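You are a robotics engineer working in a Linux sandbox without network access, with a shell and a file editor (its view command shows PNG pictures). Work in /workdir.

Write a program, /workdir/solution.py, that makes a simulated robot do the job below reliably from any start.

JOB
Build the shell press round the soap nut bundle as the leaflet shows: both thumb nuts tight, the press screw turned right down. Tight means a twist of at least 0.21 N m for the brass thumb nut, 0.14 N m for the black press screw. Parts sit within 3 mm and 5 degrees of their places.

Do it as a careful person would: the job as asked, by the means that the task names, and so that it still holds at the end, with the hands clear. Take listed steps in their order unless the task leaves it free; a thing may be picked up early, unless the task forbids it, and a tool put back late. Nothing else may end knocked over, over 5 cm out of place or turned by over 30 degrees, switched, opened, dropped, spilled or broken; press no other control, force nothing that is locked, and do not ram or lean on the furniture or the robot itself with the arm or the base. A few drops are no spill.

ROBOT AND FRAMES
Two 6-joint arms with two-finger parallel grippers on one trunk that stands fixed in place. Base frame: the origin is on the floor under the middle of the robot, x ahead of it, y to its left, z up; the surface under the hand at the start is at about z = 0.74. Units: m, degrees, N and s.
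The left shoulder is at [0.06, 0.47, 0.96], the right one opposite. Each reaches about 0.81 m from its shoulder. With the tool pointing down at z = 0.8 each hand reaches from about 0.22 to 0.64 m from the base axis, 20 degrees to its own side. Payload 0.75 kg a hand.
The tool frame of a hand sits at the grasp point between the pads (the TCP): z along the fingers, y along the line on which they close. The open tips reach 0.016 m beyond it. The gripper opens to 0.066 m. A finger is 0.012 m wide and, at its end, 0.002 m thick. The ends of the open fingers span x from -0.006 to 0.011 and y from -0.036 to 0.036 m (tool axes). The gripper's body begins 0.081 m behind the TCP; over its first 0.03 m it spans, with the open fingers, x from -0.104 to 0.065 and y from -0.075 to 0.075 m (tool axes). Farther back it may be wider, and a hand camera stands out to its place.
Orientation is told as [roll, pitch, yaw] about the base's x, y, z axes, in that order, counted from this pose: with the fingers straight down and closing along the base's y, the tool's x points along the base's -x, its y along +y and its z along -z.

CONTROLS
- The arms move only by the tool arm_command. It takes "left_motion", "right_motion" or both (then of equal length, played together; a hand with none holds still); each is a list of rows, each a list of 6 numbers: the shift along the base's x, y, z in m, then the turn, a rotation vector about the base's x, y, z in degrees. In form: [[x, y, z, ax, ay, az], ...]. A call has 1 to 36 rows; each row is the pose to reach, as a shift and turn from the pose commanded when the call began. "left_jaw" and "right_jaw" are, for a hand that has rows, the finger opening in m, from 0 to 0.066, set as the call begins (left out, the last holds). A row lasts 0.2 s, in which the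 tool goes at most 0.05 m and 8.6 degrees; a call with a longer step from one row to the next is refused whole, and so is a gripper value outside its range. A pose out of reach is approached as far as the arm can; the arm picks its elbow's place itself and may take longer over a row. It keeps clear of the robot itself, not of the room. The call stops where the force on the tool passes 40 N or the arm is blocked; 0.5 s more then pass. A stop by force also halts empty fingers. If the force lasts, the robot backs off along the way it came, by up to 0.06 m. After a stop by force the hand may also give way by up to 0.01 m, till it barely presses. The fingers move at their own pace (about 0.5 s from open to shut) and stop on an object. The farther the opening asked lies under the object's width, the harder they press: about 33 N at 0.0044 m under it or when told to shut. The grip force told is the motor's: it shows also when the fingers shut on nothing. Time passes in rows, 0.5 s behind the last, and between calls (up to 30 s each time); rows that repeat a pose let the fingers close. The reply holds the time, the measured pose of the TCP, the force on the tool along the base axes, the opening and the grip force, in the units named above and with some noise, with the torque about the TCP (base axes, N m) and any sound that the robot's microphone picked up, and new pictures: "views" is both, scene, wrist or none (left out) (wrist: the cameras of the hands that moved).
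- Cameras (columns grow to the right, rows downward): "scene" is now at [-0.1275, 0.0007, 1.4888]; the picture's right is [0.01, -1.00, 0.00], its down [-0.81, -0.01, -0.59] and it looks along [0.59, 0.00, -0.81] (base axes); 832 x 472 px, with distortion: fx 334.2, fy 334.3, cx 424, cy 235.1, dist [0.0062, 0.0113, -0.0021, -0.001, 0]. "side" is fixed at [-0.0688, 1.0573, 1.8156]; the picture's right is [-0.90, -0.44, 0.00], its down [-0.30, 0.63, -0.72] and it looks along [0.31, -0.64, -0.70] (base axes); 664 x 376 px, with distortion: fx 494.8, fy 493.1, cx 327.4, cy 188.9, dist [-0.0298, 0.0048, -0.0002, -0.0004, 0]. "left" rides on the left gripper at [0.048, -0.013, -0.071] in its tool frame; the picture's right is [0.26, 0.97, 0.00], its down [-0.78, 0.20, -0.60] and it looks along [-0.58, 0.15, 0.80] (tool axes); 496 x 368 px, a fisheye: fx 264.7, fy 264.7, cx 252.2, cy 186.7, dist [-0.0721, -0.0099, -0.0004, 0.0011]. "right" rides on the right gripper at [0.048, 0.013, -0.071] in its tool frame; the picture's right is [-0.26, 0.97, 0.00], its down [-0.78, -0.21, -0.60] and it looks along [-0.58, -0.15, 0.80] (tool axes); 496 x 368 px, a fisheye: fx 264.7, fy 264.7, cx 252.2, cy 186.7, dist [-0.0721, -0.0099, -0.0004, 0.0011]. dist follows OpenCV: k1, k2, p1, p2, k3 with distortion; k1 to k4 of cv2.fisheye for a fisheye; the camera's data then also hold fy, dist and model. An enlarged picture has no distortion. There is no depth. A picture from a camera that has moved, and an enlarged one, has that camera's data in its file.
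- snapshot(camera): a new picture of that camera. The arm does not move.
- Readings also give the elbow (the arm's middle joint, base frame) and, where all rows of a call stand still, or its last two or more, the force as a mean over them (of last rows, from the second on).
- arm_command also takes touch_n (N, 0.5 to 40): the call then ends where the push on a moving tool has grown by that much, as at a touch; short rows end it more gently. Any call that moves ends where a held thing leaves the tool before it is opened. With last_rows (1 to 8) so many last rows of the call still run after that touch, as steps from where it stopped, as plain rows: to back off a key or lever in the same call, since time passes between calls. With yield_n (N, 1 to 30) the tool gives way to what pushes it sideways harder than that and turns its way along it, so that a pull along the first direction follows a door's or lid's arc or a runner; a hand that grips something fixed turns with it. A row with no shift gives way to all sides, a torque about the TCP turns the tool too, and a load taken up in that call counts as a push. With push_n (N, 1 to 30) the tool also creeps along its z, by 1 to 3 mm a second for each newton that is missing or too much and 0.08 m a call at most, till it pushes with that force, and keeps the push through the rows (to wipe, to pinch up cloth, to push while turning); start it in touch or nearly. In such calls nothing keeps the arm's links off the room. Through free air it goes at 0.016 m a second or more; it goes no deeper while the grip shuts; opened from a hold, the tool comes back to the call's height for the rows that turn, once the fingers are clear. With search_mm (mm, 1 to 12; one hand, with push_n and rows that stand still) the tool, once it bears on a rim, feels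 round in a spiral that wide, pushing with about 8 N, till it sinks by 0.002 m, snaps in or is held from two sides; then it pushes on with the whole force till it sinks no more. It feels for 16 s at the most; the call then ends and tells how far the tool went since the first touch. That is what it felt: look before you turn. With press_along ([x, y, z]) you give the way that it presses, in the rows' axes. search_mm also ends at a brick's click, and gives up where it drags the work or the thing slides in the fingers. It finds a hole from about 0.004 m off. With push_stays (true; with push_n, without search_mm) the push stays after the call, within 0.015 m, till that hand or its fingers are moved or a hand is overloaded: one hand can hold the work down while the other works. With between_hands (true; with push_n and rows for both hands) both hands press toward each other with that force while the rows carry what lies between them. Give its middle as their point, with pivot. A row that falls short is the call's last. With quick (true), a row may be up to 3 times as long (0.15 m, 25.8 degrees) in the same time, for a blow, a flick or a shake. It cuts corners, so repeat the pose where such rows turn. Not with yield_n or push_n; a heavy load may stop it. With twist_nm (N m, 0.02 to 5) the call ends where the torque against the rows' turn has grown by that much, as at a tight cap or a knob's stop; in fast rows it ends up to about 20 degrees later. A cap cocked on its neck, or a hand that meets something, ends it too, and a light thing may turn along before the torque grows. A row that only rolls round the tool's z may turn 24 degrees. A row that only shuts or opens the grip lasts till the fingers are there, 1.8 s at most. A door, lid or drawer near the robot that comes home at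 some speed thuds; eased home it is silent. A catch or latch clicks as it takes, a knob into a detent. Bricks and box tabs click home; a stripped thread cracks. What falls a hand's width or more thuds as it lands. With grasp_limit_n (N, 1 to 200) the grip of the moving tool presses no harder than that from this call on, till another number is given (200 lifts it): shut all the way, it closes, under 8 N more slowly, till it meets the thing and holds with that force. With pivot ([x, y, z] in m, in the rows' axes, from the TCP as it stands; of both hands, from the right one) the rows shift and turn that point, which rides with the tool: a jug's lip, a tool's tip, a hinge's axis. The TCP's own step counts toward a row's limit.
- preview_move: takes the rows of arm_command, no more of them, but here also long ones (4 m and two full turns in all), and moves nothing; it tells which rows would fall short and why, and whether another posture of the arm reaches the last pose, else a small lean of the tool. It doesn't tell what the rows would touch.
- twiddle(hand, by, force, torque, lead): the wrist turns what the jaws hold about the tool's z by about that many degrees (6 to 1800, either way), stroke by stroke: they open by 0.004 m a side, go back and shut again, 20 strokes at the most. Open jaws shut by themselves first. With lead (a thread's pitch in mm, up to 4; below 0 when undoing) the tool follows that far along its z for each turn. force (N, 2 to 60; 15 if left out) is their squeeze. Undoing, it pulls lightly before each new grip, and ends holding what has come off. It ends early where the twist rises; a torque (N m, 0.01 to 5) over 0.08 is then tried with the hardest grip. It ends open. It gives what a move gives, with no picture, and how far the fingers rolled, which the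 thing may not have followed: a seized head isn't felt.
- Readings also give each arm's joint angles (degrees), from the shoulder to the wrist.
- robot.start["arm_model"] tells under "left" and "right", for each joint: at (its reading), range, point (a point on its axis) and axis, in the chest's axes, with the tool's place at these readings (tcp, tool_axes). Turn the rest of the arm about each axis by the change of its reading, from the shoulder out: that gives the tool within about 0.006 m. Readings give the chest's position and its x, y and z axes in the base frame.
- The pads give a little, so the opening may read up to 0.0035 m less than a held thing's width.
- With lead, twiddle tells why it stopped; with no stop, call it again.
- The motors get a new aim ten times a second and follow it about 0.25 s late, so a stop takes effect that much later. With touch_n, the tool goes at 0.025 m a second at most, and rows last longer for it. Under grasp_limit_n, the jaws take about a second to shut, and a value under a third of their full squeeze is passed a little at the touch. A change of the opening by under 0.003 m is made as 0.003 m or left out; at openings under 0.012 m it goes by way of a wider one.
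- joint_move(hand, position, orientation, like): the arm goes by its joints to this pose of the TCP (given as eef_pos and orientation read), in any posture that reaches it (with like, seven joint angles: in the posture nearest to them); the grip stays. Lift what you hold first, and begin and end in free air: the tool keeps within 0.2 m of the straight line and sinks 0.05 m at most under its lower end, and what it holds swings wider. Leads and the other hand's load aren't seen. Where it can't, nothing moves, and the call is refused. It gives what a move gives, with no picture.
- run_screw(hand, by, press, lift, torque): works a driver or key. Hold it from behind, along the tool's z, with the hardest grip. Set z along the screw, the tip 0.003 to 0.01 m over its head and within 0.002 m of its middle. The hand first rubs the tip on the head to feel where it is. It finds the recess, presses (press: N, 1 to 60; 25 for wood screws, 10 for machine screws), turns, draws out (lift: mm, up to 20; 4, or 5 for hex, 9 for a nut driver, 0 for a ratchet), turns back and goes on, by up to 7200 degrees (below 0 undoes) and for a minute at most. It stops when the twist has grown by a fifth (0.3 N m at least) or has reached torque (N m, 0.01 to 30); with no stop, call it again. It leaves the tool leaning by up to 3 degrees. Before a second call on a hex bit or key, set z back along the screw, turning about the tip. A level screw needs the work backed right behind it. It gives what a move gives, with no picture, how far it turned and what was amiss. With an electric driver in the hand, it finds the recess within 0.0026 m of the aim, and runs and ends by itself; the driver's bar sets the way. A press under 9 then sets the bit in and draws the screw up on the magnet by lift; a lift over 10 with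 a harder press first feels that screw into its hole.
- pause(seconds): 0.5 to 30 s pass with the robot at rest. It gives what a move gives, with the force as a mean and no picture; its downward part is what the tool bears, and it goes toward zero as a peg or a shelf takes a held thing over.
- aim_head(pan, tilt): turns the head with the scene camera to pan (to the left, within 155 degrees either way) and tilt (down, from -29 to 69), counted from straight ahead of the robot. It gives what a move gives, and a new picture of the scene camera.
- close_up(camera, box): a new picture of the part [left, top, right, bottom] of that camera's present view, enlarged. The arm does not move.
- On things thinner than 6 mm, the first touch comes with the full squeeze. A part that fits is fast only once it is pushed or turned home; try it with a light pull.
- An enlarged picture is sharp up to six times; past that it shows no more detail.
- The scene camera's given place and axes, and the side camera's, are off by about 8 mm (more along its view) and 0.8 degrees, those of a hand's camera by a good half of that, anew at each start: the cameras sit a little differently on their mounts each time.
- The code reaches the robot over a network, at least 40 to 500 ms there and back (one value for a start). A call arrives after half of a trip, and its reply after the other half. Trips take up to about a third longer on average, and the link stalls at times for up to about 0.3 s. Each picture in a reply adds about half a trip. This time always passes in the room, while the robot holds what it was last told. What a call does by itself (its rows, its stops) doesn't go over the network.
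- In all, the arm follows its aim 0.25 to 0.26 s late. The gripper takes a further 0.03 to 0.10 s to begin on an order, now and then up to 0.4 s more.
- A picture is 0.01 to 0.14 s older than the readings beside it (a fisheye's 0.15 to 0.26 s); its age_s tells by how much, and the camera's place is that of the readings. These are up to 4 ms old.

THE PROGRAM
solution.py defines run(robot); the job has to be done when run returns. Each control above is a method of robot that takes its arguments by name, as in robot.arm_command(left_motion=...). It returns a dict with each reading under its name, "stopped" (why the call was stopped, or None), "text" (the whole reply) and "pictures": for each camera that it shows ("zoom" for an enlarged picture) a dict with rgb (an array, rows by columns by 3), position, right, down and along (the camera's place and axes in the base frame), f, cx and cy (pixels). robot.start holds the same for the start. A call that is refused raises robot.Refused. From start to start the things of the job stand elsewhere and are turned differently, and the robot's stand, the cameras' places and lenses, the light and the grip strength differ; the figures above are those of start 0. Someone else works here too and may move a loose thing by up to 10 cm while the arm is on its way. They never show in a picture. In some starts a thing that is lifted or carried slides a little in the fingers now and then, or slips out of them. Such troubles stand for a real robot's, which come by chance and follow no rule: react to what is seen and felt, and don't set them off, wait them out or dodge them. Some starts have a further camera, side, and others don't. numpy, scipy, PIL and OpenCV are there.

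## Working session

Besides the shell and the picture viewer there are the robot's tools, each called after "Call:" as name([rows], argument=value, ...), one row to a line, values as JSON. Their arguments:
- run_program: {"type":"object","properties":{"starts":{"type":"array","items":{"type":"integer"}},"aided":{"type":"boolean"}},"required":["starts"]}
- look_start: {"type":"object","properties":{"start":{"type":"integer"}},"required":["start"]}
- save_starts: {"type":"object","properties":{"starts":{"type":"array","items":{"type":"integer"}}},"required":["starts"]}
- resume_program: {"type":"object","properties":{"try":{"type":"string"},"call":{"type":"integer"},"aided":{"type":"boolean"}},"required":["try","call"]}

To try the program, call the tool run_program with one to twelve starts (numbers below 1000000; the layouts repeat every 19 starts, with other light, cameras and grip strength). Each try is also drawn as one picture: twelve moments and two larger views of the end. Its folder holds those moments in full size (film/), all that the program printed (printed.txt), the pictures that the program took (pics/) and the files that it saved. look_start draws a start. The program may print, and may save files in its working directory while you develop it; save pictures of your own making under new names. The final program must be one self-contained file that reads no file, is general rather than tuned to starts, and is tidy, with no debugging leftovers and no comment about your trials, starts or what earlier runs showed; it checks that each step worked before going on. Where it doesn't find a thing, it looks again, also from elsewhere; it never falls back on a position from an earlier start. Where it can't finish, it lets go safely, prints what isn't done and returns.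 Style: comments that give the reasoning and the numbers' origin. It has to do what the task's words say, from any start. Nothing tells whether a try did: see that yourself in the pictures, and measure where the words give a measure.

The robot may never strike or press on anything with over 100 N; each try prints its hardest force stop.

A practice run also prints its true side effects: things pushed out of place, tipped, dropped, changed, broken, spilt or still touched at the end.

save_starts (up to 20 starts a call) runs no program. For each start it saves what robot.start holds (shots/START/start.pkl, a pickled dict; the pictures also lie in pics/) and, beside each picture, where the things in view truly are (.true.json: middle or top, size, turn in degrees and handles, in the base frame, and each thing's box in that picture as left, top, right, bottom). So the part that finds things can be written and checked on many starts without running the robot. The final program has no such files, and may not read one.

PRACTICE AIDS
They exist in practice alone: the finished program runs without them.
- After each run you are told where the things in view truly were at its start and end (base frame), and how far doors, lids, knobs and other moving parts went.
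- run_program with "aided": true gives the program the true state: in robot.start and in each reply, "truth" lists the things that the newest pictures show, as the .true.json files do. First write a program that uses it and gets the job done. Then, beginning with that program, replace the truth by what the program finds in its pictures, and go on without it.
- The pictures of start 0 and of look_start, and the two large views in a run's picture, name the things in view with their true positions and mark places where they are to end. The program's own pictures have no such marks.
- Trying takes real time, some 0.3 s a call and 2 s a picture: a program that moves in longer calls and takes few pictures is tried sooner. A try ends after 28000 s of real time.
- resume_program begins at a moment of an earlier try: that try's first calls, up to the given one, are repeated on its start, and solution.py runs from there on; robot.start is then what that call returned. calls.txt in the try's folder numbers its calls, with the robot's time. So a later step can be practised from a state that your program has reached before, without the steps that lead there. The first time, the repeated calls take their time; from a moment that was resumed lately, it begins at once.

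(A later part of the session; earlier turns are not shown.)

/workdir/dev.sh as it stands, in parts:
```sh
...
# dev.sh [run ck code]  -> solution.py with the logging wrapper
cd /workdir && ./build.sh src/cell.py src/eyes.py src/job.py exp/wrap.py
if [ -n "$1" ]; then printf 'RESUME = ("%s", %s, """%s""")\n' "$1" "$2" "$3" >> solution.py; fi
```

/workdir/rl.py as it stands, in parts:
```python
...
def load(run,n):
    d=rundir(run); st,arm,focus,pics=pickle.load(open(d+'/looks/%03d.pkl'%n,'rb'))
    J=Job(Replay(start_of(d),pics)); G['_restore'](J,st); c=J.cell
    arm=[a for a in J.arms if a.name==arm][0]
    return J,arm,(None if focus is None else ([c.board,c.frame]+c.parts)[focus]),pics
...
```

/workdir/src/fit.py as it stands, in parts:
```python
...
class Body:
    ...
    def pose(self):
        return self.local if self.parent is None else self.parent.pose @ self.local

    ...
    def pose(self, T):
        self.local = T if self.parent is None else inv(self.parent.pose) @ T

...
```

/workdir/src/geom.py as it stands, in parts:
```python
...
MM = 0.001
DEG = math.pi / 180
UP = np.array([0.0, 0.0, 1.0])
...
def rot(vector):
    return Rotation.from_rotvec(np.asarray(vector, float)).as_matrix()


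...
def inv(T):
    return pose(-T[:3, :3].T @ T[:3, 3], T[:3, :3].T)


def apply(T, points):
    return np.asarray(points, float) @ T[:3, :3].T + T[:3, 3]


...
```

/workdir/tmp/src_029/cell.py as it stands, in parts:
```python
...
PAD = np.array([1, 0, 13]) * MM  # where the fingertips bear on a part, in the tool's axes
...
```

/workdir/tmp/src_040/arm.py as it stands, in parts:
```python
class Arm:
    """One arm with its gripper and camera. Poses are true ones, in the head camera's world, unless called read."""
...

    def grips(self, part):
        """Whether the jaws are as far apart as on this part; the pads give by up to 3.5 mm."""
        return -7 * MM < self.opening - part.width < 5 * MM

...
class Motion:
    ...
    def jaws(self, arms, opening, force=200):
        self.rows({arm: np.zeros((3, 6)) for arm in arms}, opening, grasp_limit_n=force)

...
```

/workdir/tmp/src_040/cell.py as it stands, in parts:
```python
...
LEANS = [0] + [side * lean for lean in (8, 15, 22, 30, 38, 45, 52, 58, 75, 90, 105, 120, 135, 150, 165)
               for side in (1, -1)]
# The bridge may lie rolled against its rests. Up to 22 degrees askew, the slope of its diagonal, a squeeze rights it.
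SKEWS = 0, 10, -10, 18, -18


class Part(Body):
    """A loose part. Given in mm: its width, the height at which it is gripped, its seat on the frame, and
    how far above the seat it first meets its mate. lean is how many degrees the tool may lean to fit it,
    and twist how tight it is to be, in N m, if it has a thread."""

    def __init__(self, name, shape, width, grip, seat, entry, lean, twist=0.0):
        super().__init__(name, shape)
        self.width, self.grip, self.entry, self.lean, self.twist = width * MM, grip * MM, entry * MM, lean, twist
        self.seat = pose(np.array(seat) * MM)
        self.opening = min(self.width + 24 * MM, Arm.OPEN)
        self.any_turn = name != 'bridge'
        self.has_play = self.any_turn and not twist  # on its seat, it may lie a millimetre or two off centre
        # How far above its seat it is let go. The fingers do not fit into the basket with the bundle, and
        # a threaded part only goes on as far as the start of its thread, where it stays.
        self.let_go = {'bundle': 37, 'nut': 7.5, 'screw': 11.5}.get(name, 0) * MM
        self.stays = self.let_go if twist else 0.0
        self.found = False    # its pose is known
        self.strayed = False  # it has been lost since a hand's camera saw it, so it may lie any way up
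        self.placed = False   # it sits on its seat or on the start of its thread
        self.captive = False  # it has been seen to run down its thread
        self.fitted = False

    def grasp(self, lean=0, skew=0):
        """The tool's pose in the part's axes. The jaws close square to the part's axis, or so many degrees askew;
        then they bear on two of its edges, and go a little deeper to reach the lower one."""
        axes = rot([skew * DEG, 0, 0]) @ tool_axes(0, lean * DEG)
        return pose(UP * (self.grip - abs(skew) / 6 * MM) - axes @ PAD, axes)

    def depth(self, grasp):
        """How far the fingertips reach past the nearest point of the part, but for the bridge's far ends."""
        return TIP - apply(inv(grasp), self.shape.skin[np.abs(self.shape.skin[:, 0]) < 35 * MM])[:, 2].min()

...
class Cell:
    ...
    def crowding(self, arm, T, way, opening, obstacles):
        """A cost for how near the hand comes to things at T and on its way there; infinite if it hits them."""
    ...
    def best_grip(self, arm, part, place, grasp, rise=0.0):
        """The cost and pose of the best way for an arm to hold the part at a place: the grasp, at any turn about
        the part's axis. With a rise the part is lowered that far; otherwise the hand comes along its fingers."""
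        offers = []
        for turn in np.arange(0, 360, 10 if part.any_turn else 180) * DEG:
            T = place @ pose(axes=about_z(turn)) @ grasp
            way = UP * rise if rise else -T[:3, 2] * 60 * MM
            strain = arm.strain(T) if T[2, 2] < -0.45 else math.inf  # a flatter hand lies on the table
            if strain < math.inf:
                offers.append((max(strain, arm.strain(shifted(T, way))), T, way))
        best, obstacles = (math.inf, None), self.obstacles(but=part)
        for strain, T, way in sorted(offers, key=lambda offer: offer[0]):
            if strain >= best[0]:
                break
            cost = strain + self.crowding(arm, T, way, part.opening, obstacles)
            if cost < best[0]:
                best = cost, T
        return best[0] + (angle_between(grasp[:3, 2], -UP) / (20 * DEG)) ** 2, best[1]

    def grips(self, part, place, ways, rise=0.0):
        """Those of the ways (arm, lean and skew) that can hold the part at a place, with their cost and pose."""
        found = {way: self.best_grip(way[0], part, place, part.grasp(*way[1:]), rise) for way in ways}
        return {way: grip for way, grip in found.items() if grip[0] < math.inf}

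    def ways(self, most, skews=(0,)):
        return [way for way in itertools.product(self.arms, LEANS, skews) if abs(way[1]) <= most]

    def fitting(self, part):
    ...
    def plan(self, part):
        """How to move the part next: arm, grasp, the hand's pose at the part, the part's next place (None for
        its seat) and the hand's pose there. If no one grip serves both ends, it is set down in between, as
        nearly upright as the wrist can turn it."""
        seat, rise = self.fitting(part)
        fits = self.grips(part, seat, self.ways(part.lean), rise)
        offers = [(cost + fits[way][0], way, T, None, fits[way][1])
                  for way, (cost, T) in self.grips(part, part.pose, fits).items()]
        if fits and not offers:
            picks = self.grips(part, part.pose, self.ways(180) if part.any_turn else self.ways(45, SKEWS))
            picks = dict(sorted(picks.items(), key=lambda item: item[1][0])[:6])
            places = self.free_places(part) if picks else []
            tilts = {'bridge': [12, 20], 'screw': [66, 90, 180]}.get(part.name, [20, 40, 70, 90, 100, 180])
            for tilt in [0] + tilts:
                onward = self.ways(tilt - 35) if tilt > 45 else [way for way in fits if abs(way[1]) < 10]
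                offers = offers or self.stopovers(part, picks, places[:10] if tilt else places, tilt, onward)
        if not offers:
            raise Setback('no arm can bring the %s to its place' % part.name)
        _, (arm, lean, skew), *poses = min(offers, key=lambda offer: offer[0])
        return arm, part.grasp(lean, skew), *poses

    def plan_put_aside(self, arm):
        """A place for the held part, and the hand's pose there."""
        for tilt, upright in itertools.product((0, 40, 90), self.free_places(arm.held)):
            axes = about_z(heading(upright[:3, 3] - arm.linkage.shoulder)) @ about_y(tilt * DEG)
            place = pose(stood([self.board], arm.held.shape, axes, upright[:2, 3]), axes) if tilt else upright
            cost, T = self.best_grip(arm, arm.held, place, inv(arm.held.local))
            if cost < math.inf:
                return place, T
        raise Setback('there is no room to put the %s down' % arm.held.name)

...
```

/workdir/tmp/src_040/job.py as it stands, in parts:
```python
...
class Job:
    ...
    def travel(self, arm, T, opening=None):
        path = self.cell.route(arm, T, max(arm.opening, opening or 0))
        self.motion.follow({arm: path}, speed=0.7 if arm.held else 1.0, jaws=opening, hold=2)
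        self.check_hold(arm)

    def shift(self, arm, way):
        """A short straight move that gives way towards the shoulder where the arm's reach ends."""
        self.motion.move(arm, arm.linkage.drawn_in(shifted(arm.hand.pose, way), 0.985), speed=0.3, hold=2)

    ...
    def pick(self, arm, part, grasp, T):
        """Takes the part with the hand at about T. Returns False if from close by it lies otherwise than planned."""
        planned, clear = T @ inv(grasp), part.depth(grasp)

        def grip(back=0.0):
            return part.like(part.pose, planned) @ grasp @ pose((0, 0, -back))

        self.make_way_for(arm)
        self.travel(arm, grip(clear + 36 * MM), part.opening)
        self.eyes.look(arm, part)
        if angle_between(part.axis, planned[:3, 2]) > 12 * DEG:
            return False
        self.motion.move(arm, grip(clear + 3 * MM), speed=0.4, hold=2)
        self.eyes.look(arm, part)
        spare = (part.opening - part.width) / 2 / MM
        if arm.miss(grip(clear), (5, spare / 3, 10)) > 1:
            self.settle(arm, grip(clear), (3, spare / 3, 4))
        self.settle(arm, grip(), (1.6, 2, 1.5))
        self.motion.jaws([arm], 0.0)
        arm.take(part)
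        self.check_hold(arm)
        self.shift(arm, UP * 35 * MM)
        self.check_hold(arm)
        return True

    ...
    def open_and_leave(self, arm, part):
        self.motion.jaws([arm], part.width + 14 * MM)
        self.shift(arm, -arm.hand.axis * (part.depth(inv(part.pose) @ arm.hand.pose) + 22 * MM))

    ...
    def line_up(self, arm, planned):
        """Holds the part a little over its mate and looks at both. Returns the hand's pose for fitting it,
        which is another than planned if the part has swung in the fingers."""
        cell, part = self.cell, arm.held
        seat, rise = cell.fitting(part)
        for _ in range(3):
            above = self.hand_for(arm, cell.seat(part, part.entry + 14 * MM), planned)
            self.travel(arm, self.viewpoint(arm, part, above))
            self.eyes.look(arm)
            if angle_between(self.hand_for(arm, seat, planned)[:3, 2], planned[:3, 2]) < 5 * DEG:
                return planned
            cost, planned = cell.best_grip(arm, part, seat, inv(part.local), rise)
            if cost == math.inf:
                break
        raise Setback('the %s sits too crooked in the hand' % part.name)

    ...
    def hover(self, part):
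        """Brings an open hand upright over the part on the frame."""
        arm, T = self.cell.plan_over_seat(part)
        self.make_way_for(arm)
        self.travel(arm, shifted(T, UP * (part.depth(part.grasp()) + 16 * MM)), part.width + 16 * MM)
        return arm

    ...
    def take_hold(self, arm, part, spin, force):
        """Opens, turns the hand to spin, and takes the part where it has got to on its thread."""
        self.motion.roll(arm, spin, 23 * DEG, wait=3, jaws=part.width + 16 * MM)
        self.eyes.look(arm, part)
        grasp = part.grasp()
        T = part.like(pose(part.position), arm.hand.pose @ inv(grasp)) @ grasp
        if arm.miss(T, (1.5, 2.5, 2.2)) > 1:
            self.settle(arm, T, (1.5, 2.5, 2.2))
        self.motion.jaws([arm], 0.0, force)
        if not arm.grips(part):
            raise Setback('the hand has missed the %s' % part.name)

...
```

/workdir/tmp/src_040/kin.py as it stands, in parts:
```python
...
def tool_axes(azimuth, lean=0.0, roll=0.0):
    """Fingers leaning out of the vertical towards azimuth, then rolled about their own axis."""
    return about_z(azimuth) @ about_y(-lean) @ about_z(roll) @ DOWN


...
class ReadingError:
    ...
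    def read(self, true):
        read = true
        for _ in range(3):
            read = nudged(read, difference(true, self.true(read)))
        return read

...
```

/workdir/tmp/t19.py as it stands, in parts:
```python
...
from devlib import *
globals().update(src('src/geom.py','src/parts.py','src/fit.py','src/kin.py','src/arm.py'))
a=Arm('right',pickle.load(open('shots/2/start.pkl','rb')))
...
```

```bash
cd /workdir && cat tmp/t54.py; echo ------; cat tmp/t53.py; echo -----; cat tmp/t56.py; echo ----; cat rl.py; echo; cat exp/wrap.py; cat exp/drop.py; wc tmp/surveys.txt
```

```text
# replay logged surveys; prints only frame + strayed parts, with the logged truth: args run:n
from rl import *
import time,re
for a in sys.argv[1:]:
    run,n=a.split(':'); n=int(n); J,pics=load_survey(run,n); c=J.cell
    L=[l for l in open(rundir(run)+'/log.txt') if re.match(r'\s*%d\s+\d+\s+TRUTH'%n,l)]
    tr=[x.strip() for x in L[0].split('TRUTH')[1].split('|')] if L else []
    t=time.time(); e=''
    try: J.eyes.survey()
    except Setback as x: e=str(x)
    bs=[c.frame]+[p for p in c.parts if not p.fitted]
    print(a[9:],'%.0fs'%(time.time()-t),e,re.sub(' +',' ',' | '.join(b.name[:3]+(str((b.middle/MM).round().astype(int))+' t%.0f'%(angle_between(b.axis,UP)/DEG) if getattr(b,'found',1) else ' MISSING')+' <'+(tr[i][3:] if i<len(tr) else '')+'>' for i,b in enumerate(bs) if getattr(b,'strayed',0))),flush=True)
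------
# replay looks with focus / held, print logged support against the new one: args run[:n,n..] ; filter by env F
from rl import *
import re
for a in sys.argv[1:]:
    run,_,ns=a.partition(':'); d=rundir(run); L=open(d+'/log.txt').read().split('\n'); out=[]; prev=''
    for l in L:
        if '==' in l: prev=l
        m=re.match(r'\s*(\d+)\s+\d+ LOOK.*\| (\w+) sup ([\d.]+)',l)
        if not m: continue
        n=int(m.group(1))
        if ns and str(n) not in ns.split(',') or not ns and not re.search(os.environ.get('F','check_placed'),prev): continue
        J,arm,focus,pics=load(run,n); got=[]
        so=G['support_of']
        try: J.eyes.look(arm,focus); ok=''
        except Setback as e: ok='!'
        s=focus or arm.held
        out.append('%d %s %s>%.2f%s'%(n,m.group(2)[:3],m.group(3),so([(Picture(pics[-1]),arm.camera)],s,J.cell.scenery()),ok))
    print(run,' | '.join(out),flush=True)
-----
# why does the planner fail? args run:ck:partindex
from rl import *
import time
for a in sys.argv[1:]:
    run,n,k=a.split(':'); J=load_ck(run,int(n)); c=J.cell; part=c.parts[int(k)]
    print('##',a,part.name,ps(part),'found',part.found,'frame',ps(c.frame))
    ways=c.ways(180) if part.any_turn else c.ways(45,SKEWS)
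    t=time.time(); picks=c.grips(part,part.pose,ways)
    print('  picks',[(w[0].name[0],w[1],w[2],round(v[0],1)) for w,v in sorted(picks.items(),key=lambda i:i[1][0])][:10],'%.0fs'%(time.time()-t))
    try:
        arm,grasp,T,place,planned=c.plan(part); print('  plan',arm.name,'lean %.0f'%(math.atan2(grasp[0,2],-grasp[2,2])/DEG),'tool',T[:3,3]/MM,T[:3,2].round(2),None if place is None else (place[:3,3]/MM,round(angle_between(place[:3,2],UP)/DEG)),'%.0fs'%(time.time()-t))
    except Setback as e: print('  ',e)
    if not picks:
        best=[]
        for arm,lean,skew in ways:
            for turn in np.arange(0,360,10 if part.any_turn else 180)*DEG:
                T=part.pose@pose(axes=about_z(turn))@part.grasp(lean,skew)
                if T[2,2]<-0.3 and arm.strain(T)<math.inf:
                    g=np.min([c.gaps(arm.stand_ins(shifted(T,-T[:3,2]*0.06*s),part.opening),c.obstacles(but=part)) for s in (0,.5,1)],axis=0)/MM
                    best.append((min(g[:2].min()-6,g[2:].min()),arm.name[0],lean,skew,round(turn/DEG),g.min(axis=1).round(1),g.argmin(axis=1),arm.strain(shifted(T,-T[:3,2]*0.06))))
        for b in sorted(best,key=lambda b:-b[0])[:4]: print('    ',b)
----
# replay helpers: load(run, n) -> J with the state before look n and the pictures of that look
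import sys,os,pickle,glob,numpy as np,cv2
sys.path.insert(0,'/workdir'); from devlib import *
G={}
for n in 'geom parts fit find kin arm cell eyes job'.split(): exec(compile(open('/workdir/src/%s.py'%n).read(),n,'exec'),G)
w=open('/workdir/exp/wrap.py').read()
G["_N"]=[0]
exec(w[w.index('def _ps('):w.index('def _hook(')],G); exec(w[w.index('def _overlay('):w.index('def _look_before(')],G)
globals().update({k:v for k,v in G.items() if not k.startswith('__')})
ps,overlay=G['_ps'],G['_overlay']; U=np.repeat([MM,DEG],3)
class Replay:
    def __init__(s,start,pics): s.start,s.pics=start,list(pics)
    def snapshot(s,camera): return {'pictures':{camera:s.pics.pop(0)}}
    def close_up(s,camera,box): return {'pictures':{'zoom':s.pics.pop(0)}}
def rundir(run): return sorted(glob.glob('/workdir/runs/%s*'%run))[0]
def start_of(d):
    f=d+'/start.pkl'; return pickle.load(open(f,'rb'))
def load(run,n):
    d=rundir(run); st,arm,focus,pics=pickle.load(open(d+'/looks/%03d.pkl'%n,'rb'))
    J=Job(Replay(start_of(d),pics)); G['_restore'](J,st); c=J.cell
    arm=[a for a in J.arms if a.name==arm][0]
    return J,arm,(None if focus is None else ([c.board,c.frame]+c.parts)[focus]),pics
def load_survey(run,n):
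    d=rundir(run); st,pics=pickle.load(open(d+'/looks/%03d_survey.pkl'%n,'rb'))
    J=Job(Replay(start_of(d),pics)); G['_restore'](J,st); return J,pics
def load_ck(run,n):
    d=rundir(run); J=Job(Replay(start_of(d),[])); G['_restore'](J,pickle.load(open(d+'/ck_%03d.pkl'%n,'rb'))); return J



# ---- development wrapper (not part of the final program) ----
import os, pickle, time, traceback, glob
np.set_printoptions(precision=1, suppress=True, linewidth=200)
_LOG = open('log.txt', 'w')
_LIMIT = [14, 3000]; _BAD = [0]; _N = [0]; _T = [0.0]; _JOB = [None]; _TRUTH = {}
os.makedirs('looks', exist_ok=True)
_U = np.repeat([MM, DEG], 3)
def log(*a): print('%3d %4.0f' % (_N[0], _T[0]), *a, file=_LOG, flush=True)
def _ps(b): return '%s t%.1f' % (b.position / MM, angle_between(b.axis, UP) / DEG) + ('' if b.shape.round else ' y%.1f' % (heading(b.pose[:, 0]) / DEG))

def _state(J):
    c = J.cell; bodies = [c.board, c.frame] + c.parts
    def par(b): return None if b.parent is None else 'frame' if b.parent is c.frame else [a.name for a in J.arms if a.hand is b.parent][0]
    return dict(bodies=[(b.local.copy(), par(b), {k: v for k, v in vars(b).items() if isinstance(v, (bool, int, float, np.bool_))}) for b in bodies],
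                arms=[dict(cam=a.camera.local, seen=a.error.seen, command=a.command, expected=a.expected, slack=a.slack, read=a.read, opening=a.opening,
                           held=a.held and c.parts.index(a.held)) for a in J.arms],
                head={k: v for k, v in (J.eyes.head or {}).items() if k != 'rgb'}, mirages=list(J.eyes.mirages), head_pose=J.eyes.head_pose, n=_N[0])
def _restore(J, s):
    c = J.cell
    for b, (local, par, attrs) in zip([c.board, c.frame] + c.parts, s['bodies']):
        b.parent = None if par is None else c.frame if par == 'frame' else [a.hand for a in J.arms if a.name == par][0]
        b.local = pose(local[:3, 3], Rotation.from_matrix(local[:3, :3]).as_matrix())
        for k in ('found', 'fitted', 'placed', 'strayed', 'captive'):
            if k in attrs: setattr(b, k, attrs[k])
        if 'twist' in attrs and 'placed' not in attrs: b.placed = par == 'frame'
    for a, d in zip(J.arms, s['arms']):
        a.camera.local, a.error.seen, a.expected, a.slack = d['cam'], list(d['seen']), d['expected'], d['slack']
        a.command = d.get('command', d['read']); a.error.solve(); a.held = None if d['held'] is None else c.parts[d['held']]
        a.read = d['read']; a.hand.pose = a.error.true(a.read); a.opening = d['opening']
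        for f, side in zip(a.fingers, (1, -1)): f.local = pose((0, side * a.opening / 2, 0))
    J.eyes.head, J.eyes.head_pose = s['head'], s['head_pose']; _N[0] = s['n']; J.eyes.mirages[:] = s.get('mirages', [])

def _hook(cls, name, before=None, after=None):
    if not hasattr(cls, name): return
    f = getattr(cls, name)
    def g(self, *a, **k):
        ctx = before(self, *a, **k) if before else None
        try: r = f(self, *a, **k)
        except Setback as e:
            if not getattr(e, 'logged', 0): log('!! SETBACK in', name, ':', e); e.logged = 1; _BAD[0] += 1
            if after and name == 'look': after(self, None, ctx, *a, **k)
            raise
        if after: after(self, r, ctx, *a, **k)
        return r
    setattr(cls, name, g)

_PICS = []; _LAST = []
_NAMES = dict(cup='drip cup', sieve='sieve', basket='basket', bundle='bundle', ram='wooden ram', bridge='bridge', nut='brass thumb', screw='press screw', frame='press frame')
def _true(b):
    ts = [t for t in _LAST if _NAMES[b.name] in t.get('name', '') and 'centre' in t]
    if not ts: return ''
    t = min(ts, key=lambda t: np.linalg.norm(np.array(t['centre']) - b.middle))
    return ' TRUE%s y%.0f t%.0f' % ((np.array(t['centre']) / MM).round().astype(int), t['yaw'], t.get('tilt', -1))
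def _call_after(M, r, ctx, control, **k):
    _N[0] += 1; _T[0] = r.get('t', _T[0]) or _T[0]
    if _BAD[0] > _LIMIT[0] or _T[0] > _LIMIT[1]: raise RuntimeError('dev limit')
    for t in r.get('truth') or []:
        if isinstance(t, dict): _TRUTH.setdefault(_N[0], []).append(t)
    if control in ('snapshot', 'close_up'):
        _PICS.extend(r['pictures'].values())
        if control == 'snapshot' or len(_PICS) == 1: _LAST.clear()
        _LAST.extend(t for t in r.get('truth') or [] if t not in _LAST)
        return
    s = ''
    for a in M.arms:
        if a.name + '_motion' in k or k.get('hand') == a.name:
            s += ' %s %s o%.1f F%s w%s' % (a.name[0], a.hand.position / MM, a.opening / MM, np.array(r[a.name + '_ft_force']).round().astype(int), np.array(r[a.name + '_joint angles'][4:]).round().astype(int))
            if 'twist_nm' in k or a.name + '_motion' in k and not a.held and 20 < a.opening / MM < 46 and r[a.name + '_grip_force'] > 10: s += ' tw%.2f g%.0f' % (-np.dot(r[a.name + '_wrist_torque'], a.read[:3, 2]), r[a.name + '_grip_force'])
            if a.held: s += ' %s%s' % (a.held.name[:3], (inv(_JOB[0].cell.frame.pose @ a.held.seat) @ a.held.pose)[:3, 3] / MM)
    log('  ', control[:7], s, (r.get('stopped') or '')[:75])
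    extra = [l for l in r['text'].split('\n') if l.strip() and not any(l.startswith(w) for w in ('chest', 'left_', 'right_', 'head pan', 't:', 'left joints', 'right joints', 'stopped in'))]
    extra = [l for l in extra if not l.startswith('stops so far')]
    if control == 'twiddle' or extra and control != 'aim_head':
        log('     TEXT', {x: y for x, y in k.items() if 'motion' not in x}, ' / '.join(extra))
_hook(Motion, 'call', after=_call_after)

def _overlay(pic, cam, bodies, scenery):
    im = np.ascontiguousarray(((pic.tone ** 2 - 400) / 255).clip(0, 255)[..., ::-1]).astype(np.uint8)
    for t in Fit([(pic, cam)], bodies, {}, scenery).traces(5):
        o, w = pic.edges_across(t.pixels, t.normals, 5)
        ok = (w * (np.abs(o) < np.hypot(0.9, 0.3e-3 * t.scale)[:, None])).max(1) > 0.2
        for p, g in zip(t.pixels, ok): cv2.circle(im, (int(p[0] * 16), int(p[1] * 16)), 14, (0, 255, 0) if g else (255, 0, 255), -1, cv2.LINE_AA, 4)
    return im
def _look_before(E, arm, focus=None, *a, **k):
    _PICS.clear(); s = focus or arm.held
    return arm.hand.pose, s and (s.local if s is arm.held else s.pose), _state(_JOB[0])
def _look_after(E, r, ctx, arm, focus=None, *a, **k):
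    c = E.cell; s = focus or arm.held; pics = [Picture(p) for p in _PICS]
    if not pics: return
    pickle.dump((ctx[2], arm.name, focus and ([c.board, c.frame] + c.parts).index(focus), _PICS), open('looks/%03d.pkl' % _N[0], 'wb'))
    v = [(p, arm.camera) for p in pics]
    m = 'LOOK %s d%s sup %.2f/%d' % (arm.name[0], difference(arm.hand.pose, ctx[0]) / _U, Fit(v[:1], c.standing(), {}, c.scenery()).support(), sum(len(t.index) for t in Fit(v[:1], c.standing(), {}, c.scenery()).traces(4)))
    if s:
        d = difference(s.local if s is arm.held else s.pose, ctx[1]) / _U
        m += ' | %s sup %.2f d%s %s' % (s.name, support_of(v[-1:], s, c.scenery()), d, _ps(s) if s is not arm.held else '')
        if s.parent is c.frame: o = inv(s.seat) @ s.local; m += ' seat%s t%.1f' % (o[:3, 3] / MM, angle_between(o[:3, 2], UP) / DEG)
        m += _true(s)
    log(m)
    ims = [_overlay(p, arm.camera, c.standing() + ([arm.held] if arm.held else []), c.scenery()) for p in pics]
    cv2.imwrite('looks/%03d.jpg' % _N[0], np.hstack([cv2.resize(i, (i.shape[1] * 368 // i.shape[0], 368), interpolation=cv2.INTER_AREA) for i in ims]))
_hook(Eyes, 'look', _look_before, _look_after)
def _survey_before(E, *a, **k): _PICS.clear(); return _state(_JOB[0])
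def _survey_after(E, r, ctx, *a, **k):
    c = E.cell
    pickle.dump((ctx, _PICS), open('looks/%03d_survey.pkl' % _N[0], 'wb'))
    log('SURVEY', ' | '.join(b.name[:3] + (_ps(b) if getattr(b, 'found', 1) else ' MISSING' + _true(b)) for b in [c.frame] + c.parts if not getattr(b, 'fitted', 0)))
    log('  TRUTH', ' | '.join(b.name[:3] + _true(b)[5:] for b in [c.frame] + c.parts if not getattr(b, 'fitted', 0)))
_hook(Eyes, 'survey', _survey_before, _survey_after)
def _from_after(E, r, ctx, arm):
    pickle.dump((ctx, arm.name, _PICS), open('looks/%03d_from.pkl' % _N[0], 'wb')); c = E.cell
    log('FROM', ' | '.join(b.name[:3] + (_ps(b) if b.found else ' MISSING') + _true(b) for b in c.parts if not b.fitted and b.strayed))
_hook(Eyes, 'survey_from', _survey_before, _from_after)
_hook(Eyes, 'calibrate', lambda E, a: a.camera.local, lambda E, r, ctx, a: log('MOUNT', a.name, difference(a.camera.local, ctx) / _U))
_hook(Cell, 'route'); _hook(Job, 'bring_frame'); _hook(Job, 'run_down'); _hook(Cell, 'plan_over_seat'); _hook(Motion, 'send'); _hook(Motion, 'roll'); _hook(Job, 'bring'); _hook(Cell, 'plan_put_aside')
_hook(Cell, 'plan', None, lambda C, r, ctx, part, *a, **k: log('PLAN', part.name, r[0].name, 'lean %.0f skew %.0f' % (math.atan2(r[1][0, 2], -r[1][2, 2]) / DEG, math.asin(r[1][2, 1]) / DEG), None if r[3] is None else (r[3][:3, 3] / MM, round(angle_between(r[3][:3, 2], UP) / DEG))))
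_hook(Cell, 'plan_drag', None, lambda C, r, ctx: log('DRAG', [(a.name, (np.array(w) / (1, MM, DEG, DEG)).round().tolist()) for a, w in r[0].items()], r[1][3][:3, 3] / MM, r[1][-1][:3, 3] / MM, heading(r[1][-1][:, 0]) / DEG))
def _mark(name):
    def before(J, *a, **k):
        log('==', name, *[x.name for x in a if hasattr(x, 'name')])
        pickle.dump(_state(J), open('ck_%03d.pkl' % _N[0], 'wb'))
    _hook(Job, name, before)
for _n in ('take_posts', 'drag', 'fit', 'pick', 'set_down', 'insert', 'release', 'screw_on', 'check_placed', 'recover', 'leave_posts', 'tighten', 'seek', 'hover'): _mark(_n)
def _settle_after(J, r, ctx, arm, T, within, point=PAD, **k):
    log('   settled', (apply(arm.hand.pose, point) - apply(T, point)) @ T[:3, :3] / MM, 'rot', difference(arm.hand.pose, T)[3:] / DEG)
_hook(Job, 'settle', None, _settle_after)

RESUME = None
class Shim:
    def __init__(self, real, start): self.real, self.start = real, start
    def __getattr__(self, n): return getattr(self.real, n)
def run(robot):
    t0 = time.time()
    if RESUME and robot.start["t"] > 0:
        first = pickle.load(open('/workdir/runs/%s/start.pkl' % RESUME[0], 'rb'))
        robot = Shim(robot, first)
    pickle.dump(robot.start, open('start.pkl', 'wb'))
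    J = _JOB[0] = Job(robot)
    try:
        if isinstance(robot, Shim):
            _restore(J, pickle.load(open('/workdir/runs/%s/ck_%03d.pkl' % RESUME[:2], 'rb')))
            exec(RESUME[2], {**globals(), 'J': J, 'c': J.cell, 'left': J.arms[0], 'right': J.arms[1], 'M': J.motion})
        else:
            J.run()
    except Exception:
        log(traceback.format_exc()); print('EXC', traceback.format_exc().strip().split('\n')[-1])
    log('END fitted', sum(p.fitted for p in J.cell.parts), 'real %.0f s' % (time.time() - t0), 'cpu %.0f' % time.process_time())
    print('fitted', sum(p.fitted for p in J.cell.parts), 'real %.0f s' % (time.time() - t0))


# ---- development only: lets parts go on the way, to practise the recovery; threads are left out ----
import re as _re
_START = int((_re.findall(r'start(\d+)', os.getcwd()) or [0])[-1])
_RNG = np.random.default_rng(_START + 1000)
_WHICH = {k: _RNG.uniform(1.5, 9) for k in range(9) if _RNG.random() < 0.6}
_CLOCK = {}
_rows0 = Motion.rows
def _rows(self, rows, jaws=None, **options):
    J = _JOB[0]
    for arm in rows:
        k = arm.held and J.cell.parts.index(arm.held)
        if arm.held and k in _WHICH and len(rows) == 1:
            ch = np.array(rows[arm]); left = _WHICH[k] - _CLOCK.get(k, 0); n = max(1, int(left / 0.2))
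            _CLOCK[k] = _CLOCK.get(k, 0) + 0.2 * len(ch) + 0.5
            if n < len(ch):
                del _WHICH[k]
                poses = [nudged(arm.command, c) for c in ch]
                _rows0(self, {arm: ch[:n]}, jaws, **options)
                rest = (poses[n:n + 3] + poses[-1:] * 3)[:3] if len(poses) < n + 3 else poses[n:n + 3]
                _rows0(self, {arm: [difference(T, arm.command) for T in rest + rest[-1:] * 2]}, min(arm.held.width + 12 * MM, 0.066))
                _rows0(self, {arm: np.zeros((3, 6))}, 0.0)
                arm.expected, arm.slack = arm.joints, np.zeros(6)
                return 'the held thing left the tool (injected)'
    return _rows0(self, rows, jaws, **options)
Motion.rows = _rows
def _fit(self, part):
    log('== fit', part.name); pickle.dump(_state(self), open('ck_%03d.pkl' % _N[0], 'wb'))
    self.bring_frame(margin=28 * MM)
    if not part.placed: self.bring(part)
    if part.twist: part.fitted = part.captive = True
    else: part.bed_down()
Job.fit = _fit
def _run(self):
    log('DROPS', {self.cell.parts[k].name + str(k): round(v, 1) for k, v in _WHICH.items()})
    self.persist(self.prepare, lambda: None)
    self.persist(self.bring_frame, self.recover)
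    skip = False
    for k, part in enumerate(self.cell.parts):
        if skip and k < 5 or k == 8 and skip: continue
        try: self.persist(functools.partial(self.fit, part), self.recover, 5)
        except Setback as e:
            log('GAVE UP', part.name, e); skip = True
            if k == 5: break
            with contextlib.suppress(Setback): self.recover()
    self.overview()
Job.run = _run
_LIMIT[:] = 40, 2000
  87   88 1401 tmp/surveys.txt
```

```bash
cd /workdir && export OMP_NUM_THREADS=1 PYTHONPATH=/workdir; cat tmp/surveys.txt | tr '\n' ' ' | cut -c1-300; (head -44 tmp/surveys.txt | xargs python3 tmp/t54.py > tmp/t54a.out 2>&1 &) ; (tail -n +45 tmp/surveys.txt | xargs python3 tmp/t54.py > tmp/t54b.out 2>&1 &); sleep 240; cat tmp/t54a.out tmp/t54b.out | cut -c1-220
```

```text
041_start39:205 041_start39:377 041_start39:485 041_start39:489 041_start39:497 041_start39:534 041_start39:542 041_start40:121 041_start40:291 041_start40:350 041_start40:372 041_start41:47 041_start41:196 041_start41:254 041_start41:296 041_start41:374 041_start42:72 041_start42:194 041_start42:22
Traceback (most recent call last):
  File "/workdir/tmp/t54.py", line 2, in <module>
    from rl import *
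  File "/workdir/rl.py", line 2, in <module>
    import sys,os,pickle,glob,numpy as np,cv2
ModuleNotFoundError: No module named 'cv2'
Traceback (most recent call last):
  File "/workdir/tmp/t54.py", line 2, in <module>
    from rl import *
  File "/workdir/rl.py", line 2, in <module>
    import sys,os,pickle,glob,numpy as np,cv2
ModuleNotFoundError: No module named 'cv2'
```

```bash
cd /workdir && export OMP_NUM_THREADS=1 && export PYTHONPATH=/workdir:$PYTHONPATH; (head -44 tmp/surveys.txt | xargs python3 tmp/t54.py > tmp/t54a.out 2>&1 &) ; (tail -n +45 tmp/surveys.txt | xargs python3 tmp/t54.py > tmp/t54b.out 2>&1 &); sleep 200; wc -l tmp/t54?.out; cat tmp/t54a.out tmp/t54b.out | cut -c1-200
```

```text
   6 tmp/t54a.out
  15 tmp/t54b.out
  21 total
39:205 2s  sie[437 87 756] t0 <[438 72 756] y-128 t0>
39:377 4s  bri[436 54 754] t0 <[437 39 755] y-92 t0>
39:485 37s  scr MISSING <[ 555 -170 763] y-97 t65>
39:489 36s  scr MISSING <[ 555 -170 763] y-97 t65>
39:497 41s  scr MISSING <[ 555 -170 763] y-97 t65>
39:534 41s  scr[ 554 -154 764] t65 <[ 555 -170 763] y-97 t65>
45:458 4s  bri[ 397 -123 754] t0 <[ 397 -127 755] y-90 t0>
45:533 1s  nut[ 267 -105 895] t1 <[ 267 -108 895] y150 t0>
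46:187 1s  
46:311 2s  bas[428 112 772] t0 <[418 112 772] y-103 t0>
46:355 1s  bun[569 227 763] t0 <[557 228 763] y59 t0>
46:580 1s  nut[400 -33 755] t0 <[395 -33 755] y56 t180>
46:614 7s  nut[436 64 762] t90 <[427 64 762] y149 t90>
46:687 33s  scr[ 589 -223 763] t66 <[ 582 -221 763] y-77 t65>
46:691 32s  scr[ 589 -223 763] t66 <[ 582 -221 763] y-77 t65>
46:730 35s  scr[ 588 -222 764] t66 <[ 582 -221 763] y-77 t65>
46:750 37s  scr[ 588 -222 764] t66 <[ 582 -221 763] y-77 t65>
46:770 36s  scr[ 588 -222 764] t66 <[ 582 -221 763] y-77 t65>
48:76 1s  
48:194 1s  
48:261 1s  
```

```bash
cd /workdir && cp -r src tmp/src_042 && python3 - <<'EOF'
import re
def sub(f, a, b, n=1):
    s = open(f).read()
    assert s.count(a) >= 1, (f, a)
    if n == 1: assert s.count(a) == 1, (f, a, s.count(a))
    open(f, 'w').write(s.replace(a, b))
c='src/cell.py'
sub(c, '''SKEWS = 0, 10, -10, 18, -18
''', '''SKEWS = 0, 10, -10, 18, -18
# Where a full grip would put a leaning finger on the table, the hand stays back by so many mm.
BACKS = 2.5, 5
''')
sub(c, '''        self.width, self.grip, self.entry, self.lean, self.twist = width * MM, grip * MM, entry * MM, lean, twist
        self.seat = pose(np.array(seat) * MM)
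        self.opening = min(self.width + 24 * MM, Arm.OPEN)
''', '''        self.across, self.grip, self.entry, self.lean, self.twist = across * MM, grip * MM, entry * MM, lean, twist
        self.seat = pose(np.array(seat) * MM)
''')
sub(c, '''    """A loose part. Given in mm: its width, the height at which it is gripped, its seat on the frame, and
    how far above the seat it first meets its mate. lean is how many degrees the tool may lean to fit it,
    and twist how tight it is to be, in N m, if it has a thread."""

    def __init__(self, name, shape, width, grip, seat, entry, lean, twist=0.0):''', '''    """A loose part. Given in mm: its size across and the height where it is gripped, its seat on the frame, and
    how far above the seat it first meets its mate. lean is how many degrees the tool may lean to fit it,
    and twist how tight it is to be, in N m, if it has a thread."""

    def __init__(self, name, shape, across, grip, seat, entry, lean, twist=0.0):''')
sub(c, '''    def grasp(self, lean=0, skew=0):
        """The tool's pose in the part's axes. The jaws close square to the part's axis, or so many degrees askew;
        then they bear on two of its edges, and go a little deeper to reach the lower one."""
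        axes = rot([skew * DEG, 0, 0]) @ tool_axes(0, lean * DEG)
        return pose(UP * (self.grip - abs(skew) / 6 * MM) - axes @ PAD, axes)
''', '''    def grasp(self, lean=0, skew=0, back=0):
        """The tool's pose in the part's axes. The jaws close square to the part's axis, or so many degrees askew;
        then they bear on two of its edges, and go a little deeper to reach the lower one.
        From underneath, the ram's disc covers its stem, and is taken instead."""
        axes = rot([skew * DEG, 0, 0]) @ tool_axes(0, lean * DEG)
        height = 4 * MM if self.name == 'ram' and abs(lean) > 90 else self.grip - abs(skew) / 6 * MM
        return pose(UP * height - axes @ (PAD + UP * back * MM), axes)

    def width(self, grasp):
        by_disc = self.name == 'ram' and apply(grasp, PAD)[2] < 14 * MM
        return 42 * MM if by_disc else self.across

    def opening(self, grasp):
        return min(self.width(grasp) + 24 * MM, Arm.OPEN)
''')
sub(c, "self.crowding(arm, T, way, part.opening, obstacles)", "self.crowding(arm, T, way, part.opening(grasp), obstacles)")
sub(c, '''"""Those of the ways (arm, lean and skew) that''', '''"""Those of the ways (an arm and a grasp's figures) that''')
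sub(c, '''    def ways(self, most, skews=(0,)):
        return [way for way in itertools.product(self.arms, LEANS, skews) if abs(way[1]) <= most]
''', '''    def ways(self, most, skews=(0,), backs=(0,)):
        return [way for way in itertools.product(self.arms, LEANS, skews, backs) if abs(way[1]) <= most]

    def picks(self, part):
        """The six best ways to take the part as it lies, with the deepest grip for which there is room."""
        most, skews = (180, (0,)) if part.any_turn else (45, SKEWS)
        for back in BACKS:
            found = self.grips(part, part.pose, self.ways(most, skews, (back,)))
            if found:
                break
        return dict(sorted(found.items(), key=lambda item: item[1][0])[:6])
''')
sub(c, 'BACKS = 2.5, 5', 'BACKS = 0, 2.5, 5')
sub(c, '''            picks = self.grips(part, part.pose, self.ways(180) if part.any_turn else self.ways(45, SKEWS))
            picks = dict(sorted(picks.items(), key=lambda item: item[1][0])[:6])
''', '''            picks = self.picks(part)
''')
sub(c, '''        _, (arm, lean, skew), *poses = min(offers, key=lambda offer: offer[0])
        return arm, part.grasp(lean, skew), *poses''', '''        _, (arm, *figures), *poses = min(offers, key=lambda offer: offer[0])
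        return arm, part.grasp(*figures), *poses''')
a='src/arm.py'
sub(a, "return -7 * MM < self.opening - part.width < 5 * MM", "return -7 * MM < self.opening - part.width(self.grasp_on(part)) < 5 * MM")
sub(a, '''    def grips(self, part):
''', '''    def grasp_on(self, part):
        """The hand's pose in the part's axes."""
        return inv(part.pose) @ self.hand.pose

    def grips(self, part):
''')
j='src/job.py'
sub(j, "self.travel(arm, grip(clear + 36 * MM), part.opening)", "self.travel(arm, grip(clear + 36 * MM), part.opening(grasp))")
sub(j, "spare = (part.opening - part.width) / 2 / MM", "spare = (part.opening(grasp) - part.width(grasp)) / 2 / MM")
sub(j, '''        self.motion.jaws([arm], part.width + 14 * MM)
        self.shift(arm, -arm.hand.axis * (part.depth(inv(part.pose) @ arm.hand.pose) + 22 * MM))''', '''        self.motion.jaws([arm], part.width(arm.grasp_on(part)) + 14 * MM)
        self.shift(arm, -arm.hand.axis * (part.depth(arm.grasp_on(part)) + 22 * MM))''')
sub(j, "+ 16 * MM)), part.width + 16 * MM)", "+ 16 * MM)), part.across + 16 * MM)")
sub(j, "jaws=part.width + 16 * MM)", "jaws=part.across + 16 * MM)")
sub(j, "cell.best_grip(arm, part, seat, inv(part.local), rise)", "cell.best_grip(arm, part, seat, arm.grasp_on(part), rise)")
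sub(c, "self.best_grip(arm, arm.held, place, inv(arm.held.local))", "self.best_grip(arm, arm.held, place, arm.grasp_on(arm.held))")
sub('exp/drop.py', 'arm.held.width + 12', 'arm.opening + 13')
sub('tmp/t56.py', 'part.opening)', 'part.opening(part.grasp(lean,skew)))')
sub('tmp/t56.py', 'for arm,lean,skew in ways', 'for arm,lean,skew,_ in ways')
EOF
grep -n "\.width\b\|\.opening\b" src/*.py | grep -v "arm.opening\|self.opening\|other.opening"; wc -l tmp/t54?.out; cat tmp/t54a.out tmp/t54b.out | grep -v '^[0-9]*:[0-9]* [0-9]*s *$' | cut -c1-200 | tail -n +7
```

```text
src/cell.py:55:        return min(self.width(grasp) + 24 * MM, Arm.OPEN)
src/cell.py:206:            cost = strain + self.crowding(arm, T, way, part.opening(grasp), obstacles)
src/job.py:174:        self.travel(arm, grip(clear + 36 * MM), part.opening(grasp))
src/job.py:180:        spare = (part.opening(grasp) - part.width(grasp)) / 2 / MM
src/job.py:220:        self.motion.jaws([arm], part.width(arm.grasp_on(part)) + 14 * MM)
  22 tmp/t54a.out
  34 tmp/t54b.out
  56 total
39:542 41s  scr MISSING <[ 555 -170 763] y-97 t65>
40:121 2s  cup[542 81 769] t0 <[531 77 770] y-94 t0> | bun[530 271 763] t0 <[518 267 763] y172 t0>
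40:291 1s  ram[264 -39 849] t2 <[253 -43 849] y-146 t0>
40:350 1s  nut[397 -44 755] t0 <[387 -48 755] y-69 t0>
40:372 1s  nut[265 81 747] t0 <>
41:196 1s  sie[264 -44 803] t11 <[273 -52 806] y5 t11>
41:254 1s  bas[258 -41 825] t6 <[271 -50 828] y39 t0>
41:296 1s  bun[262 -42 819] t1 <[272 -50 819] y-47 t0>
41:374 1s  nut[679 98 747] t0 <[689 86 747] y-10 t0>
42:72 2s  cup[ 518 -111 769] t0 <[509 -93 770] y-115 t0> | ram[661 178 763] t0 <[648 198 763] y159 t0>
42:194 2s  sie[264 -43 800] t0 <[254 -29 802] y-120 t0> | ram[661 178 763] t0 <[648 198 763] y159 t0>
42:223 1s  ram[661 178 763] t0 <[648 198 763] y159 t0>
42:233 34s  bas MISSING <[200 171 764] y-1 t90> | ram[663 179 762] t0 <[648 198 763] y159 t0>
42:237 35s  bas MISSING <[200 171 764] y-1 t90> | ram[663 179 762] t0 <[648 198 763] y159 t0>
42:253 33s  bas MISSING <[200 171 764] y-1 t90> | ram[663 179 762] t0 <[648 198 763] y159 t0>
45:458 4s  bri[ 397 -123 754] t0 <[ 397 -127 755] y-90 t0>
45:533 1s  nut[ 267 -105 895] t1 <[ 267 -108 895] y150 t0>
46:311 2s  bas[428 112 772] t0 <[418 112 772] y-103 t0>
46:355 1s  bun[569 227 763] t0 <[557 228 763] y59 t0>
46:580 1s  nut[400 -33 755] t0 <[395 -33 755] y56 t180>
46:614 7s  nut[436 64 762] t90 <[427 64 762] y149 t90>
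46:687 33s  scr[ 589 -223 763] t66 <[ 582 -221 763] y-77 t65>
46:691 32s  scr[ 589 -223 763] t66 <[ 582 -221 763] y-77 t65>
46:730 35s  scr[ 588 -222 764] t66 <[ 582 -221 763] y-77 t65>
46:750 37s  scr[ 588 -222 764] t66 <[ 582 -221 763] y-77 t65>
46:770 36s  scr[ 588 -222 764] t66 <[ 582 -221 763] y-77 t65>
48:319 1s  bun[387 159 763] t0 <[382 160 763] y-97 t0>
48:368 14s  ram[355 -9 754] t177 <[350 -8 755] y-109 t180>
48:452 33s  ram[358 -12 752] t177 <[351 -11 755] y-109 t180> | bri[ 386 -233 751] t12 <[ 377 -231 754] y76 t12>
49:166 2s  cup[569 77 769] t0 <[567 72 770] y-92 t0>
49:299 9s  bun[313 32 760] t109 <[315 29 755] y-68 t180>
49:327 9s  bun[428 54 767] t100 <[427 50 767] y150 t95>
49:353 1s  bun[439 10 763] t0 <[438 6 763] y52 t0>
49:407 1s  ram[251 -47 847] t1 <[249 -49 849] y-101 t0>
49:464 1s  nut[408 6 755] t0 <[410 2 755] y116 t180>
49:495 1s  nut[443 -73 755] t0 <[441 -77 755] y113 t0>
49:540 1s  nut[ 547 -155 755] t0 <[ 544 -160 755] y58 t0>
49:563 1s  nut[ 548 -154 755] t0 <[ 545 -159 755] y60 t0>
49:612 2s  scr[ 491 -145 773] t0 <[ 489 -150 773] y-88 t0>
50:128 2s  cup[527 10 769] t0 <[531 -5 770] y175 t0>
50:251 2s  bas[ 571 -103 772] t0 <[ 574 -118 772] y-105 t0>
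50:379 4s  bri[ 441 -368 755] t6 <[ 442 -383 754] y125 t5>
50:440 1s  nut[ 591 -327 755] t0 <[ 591 -343 755] y95 t0>
50:512 25s  scr MISSING <[335 -96 755] y5 t65>
50:520 25s  scr MISSING <[335 -96 755] y5 t65>
```

```bash
cd /workdir && export OMP_NUM_THREADS=1 && export PYTHONPATH=/workdir:$PYTHONPATH; python3 - <<'EOF'
import pickle,glob
s=pickle.load(open(sorted(glob.glob('runs/041_start41'))[0]+'/start.pkl','rb'))
m=s['arm_model']['right']
for k,v in m.items(): print(k,v)
EOF
grep -n -i "joint 2\|out of reach" runs/04[01]*/log.txt | cut -c1-330 | head -20
```

```text
at [41.04, 8.94, 0.0, 85.44, 0.12, 86.5, 40.72]
range [[-175.0, 175.0], [-104.0, 70.0], [0.0, 0.0], [2.0, 178.0], [-175.0, 175.0], [-105.0, 126.0], [-175.0, 175.0]]
point [[0.06, -0.47, -0.048], [0.06, -0.47, 0.0], [0.06, -0.47, 0.0], [0.1395, -0.4008, 0.2871], [0.2899, -0.2699, 0.2719], [0.3652, -0.2044, 0.2642], [0.3638, -0.2053, 0.1595]]
axis [[0.0, 0.0, 1.0], [-0.6565, 0.7543, 0.0], [0.0, 0.0, 0.0], [-0.6565, 0.7543, 0.0], [0.7521, 0.6546, -0.0763], [-0.6564, 0.7544, 0.002], [-0.0129, -0.0085, -0.9999]]
slides [False, False, False, False, False, False, False]
tcp [0.3627, -0.2061, 0.0645]
tool_axes [[-0.9999, -0.0045, 0.0121], [-0.0046, 1.0, -0.0085], [-0.0121, -0.0085, -0.9999]]
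runs/040_start25/log.txt:59: 58  139      TEXT {} right hand out of reach, approached as far as the arm can: row 7 (row 7: joint 2 at its end (1 is at the shoulder); short by 0.004 m and 0.0 degrees)
runs/040_start25/log.txt:60: 58  139 !! SETBACK in send : a move ended early: right hand out of reach, approached as far as the arm can
runs/041_start41/log.txt:419:382  739      TEXT {} left hand out of reach, approached as far as the arm can: row 3 (row 3: joint 2 at its end (1 is at the shoulder); short by 0.005 m and 0.0 degrees)
runs/041_start41/log.txt:420:382  739 !! SETBACK in send : a move ended early: left hand out of reach, approached as far as the arm can
runs/041_start44/log.txt:58: 57  113      TEXT {} right hand out of reach, approached as far as the arm can: row 4 (row 4: joint 2 at its end (1 is at the shoulder); short by 0.003 m and 0.0 degrees)
runs/041_start44/log.txt:59: 57  113 !! SETBACK in send : a move ended early: right hand out of reach, approached as far as the arm can
runs/041_start44/log.txt:82: 78  151      TEXT {} right hand out of reach, approached as far as the arm can: row 4 (row 4: joint 2 at its end (1 is at the shoulder); short by 0.004 m and 0.0 degrees)
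runs/041_start44/log.txt:83: 78  151 !! SETBACK in send : a move ended early: right hand out of reach, approached as far as the arm can
```

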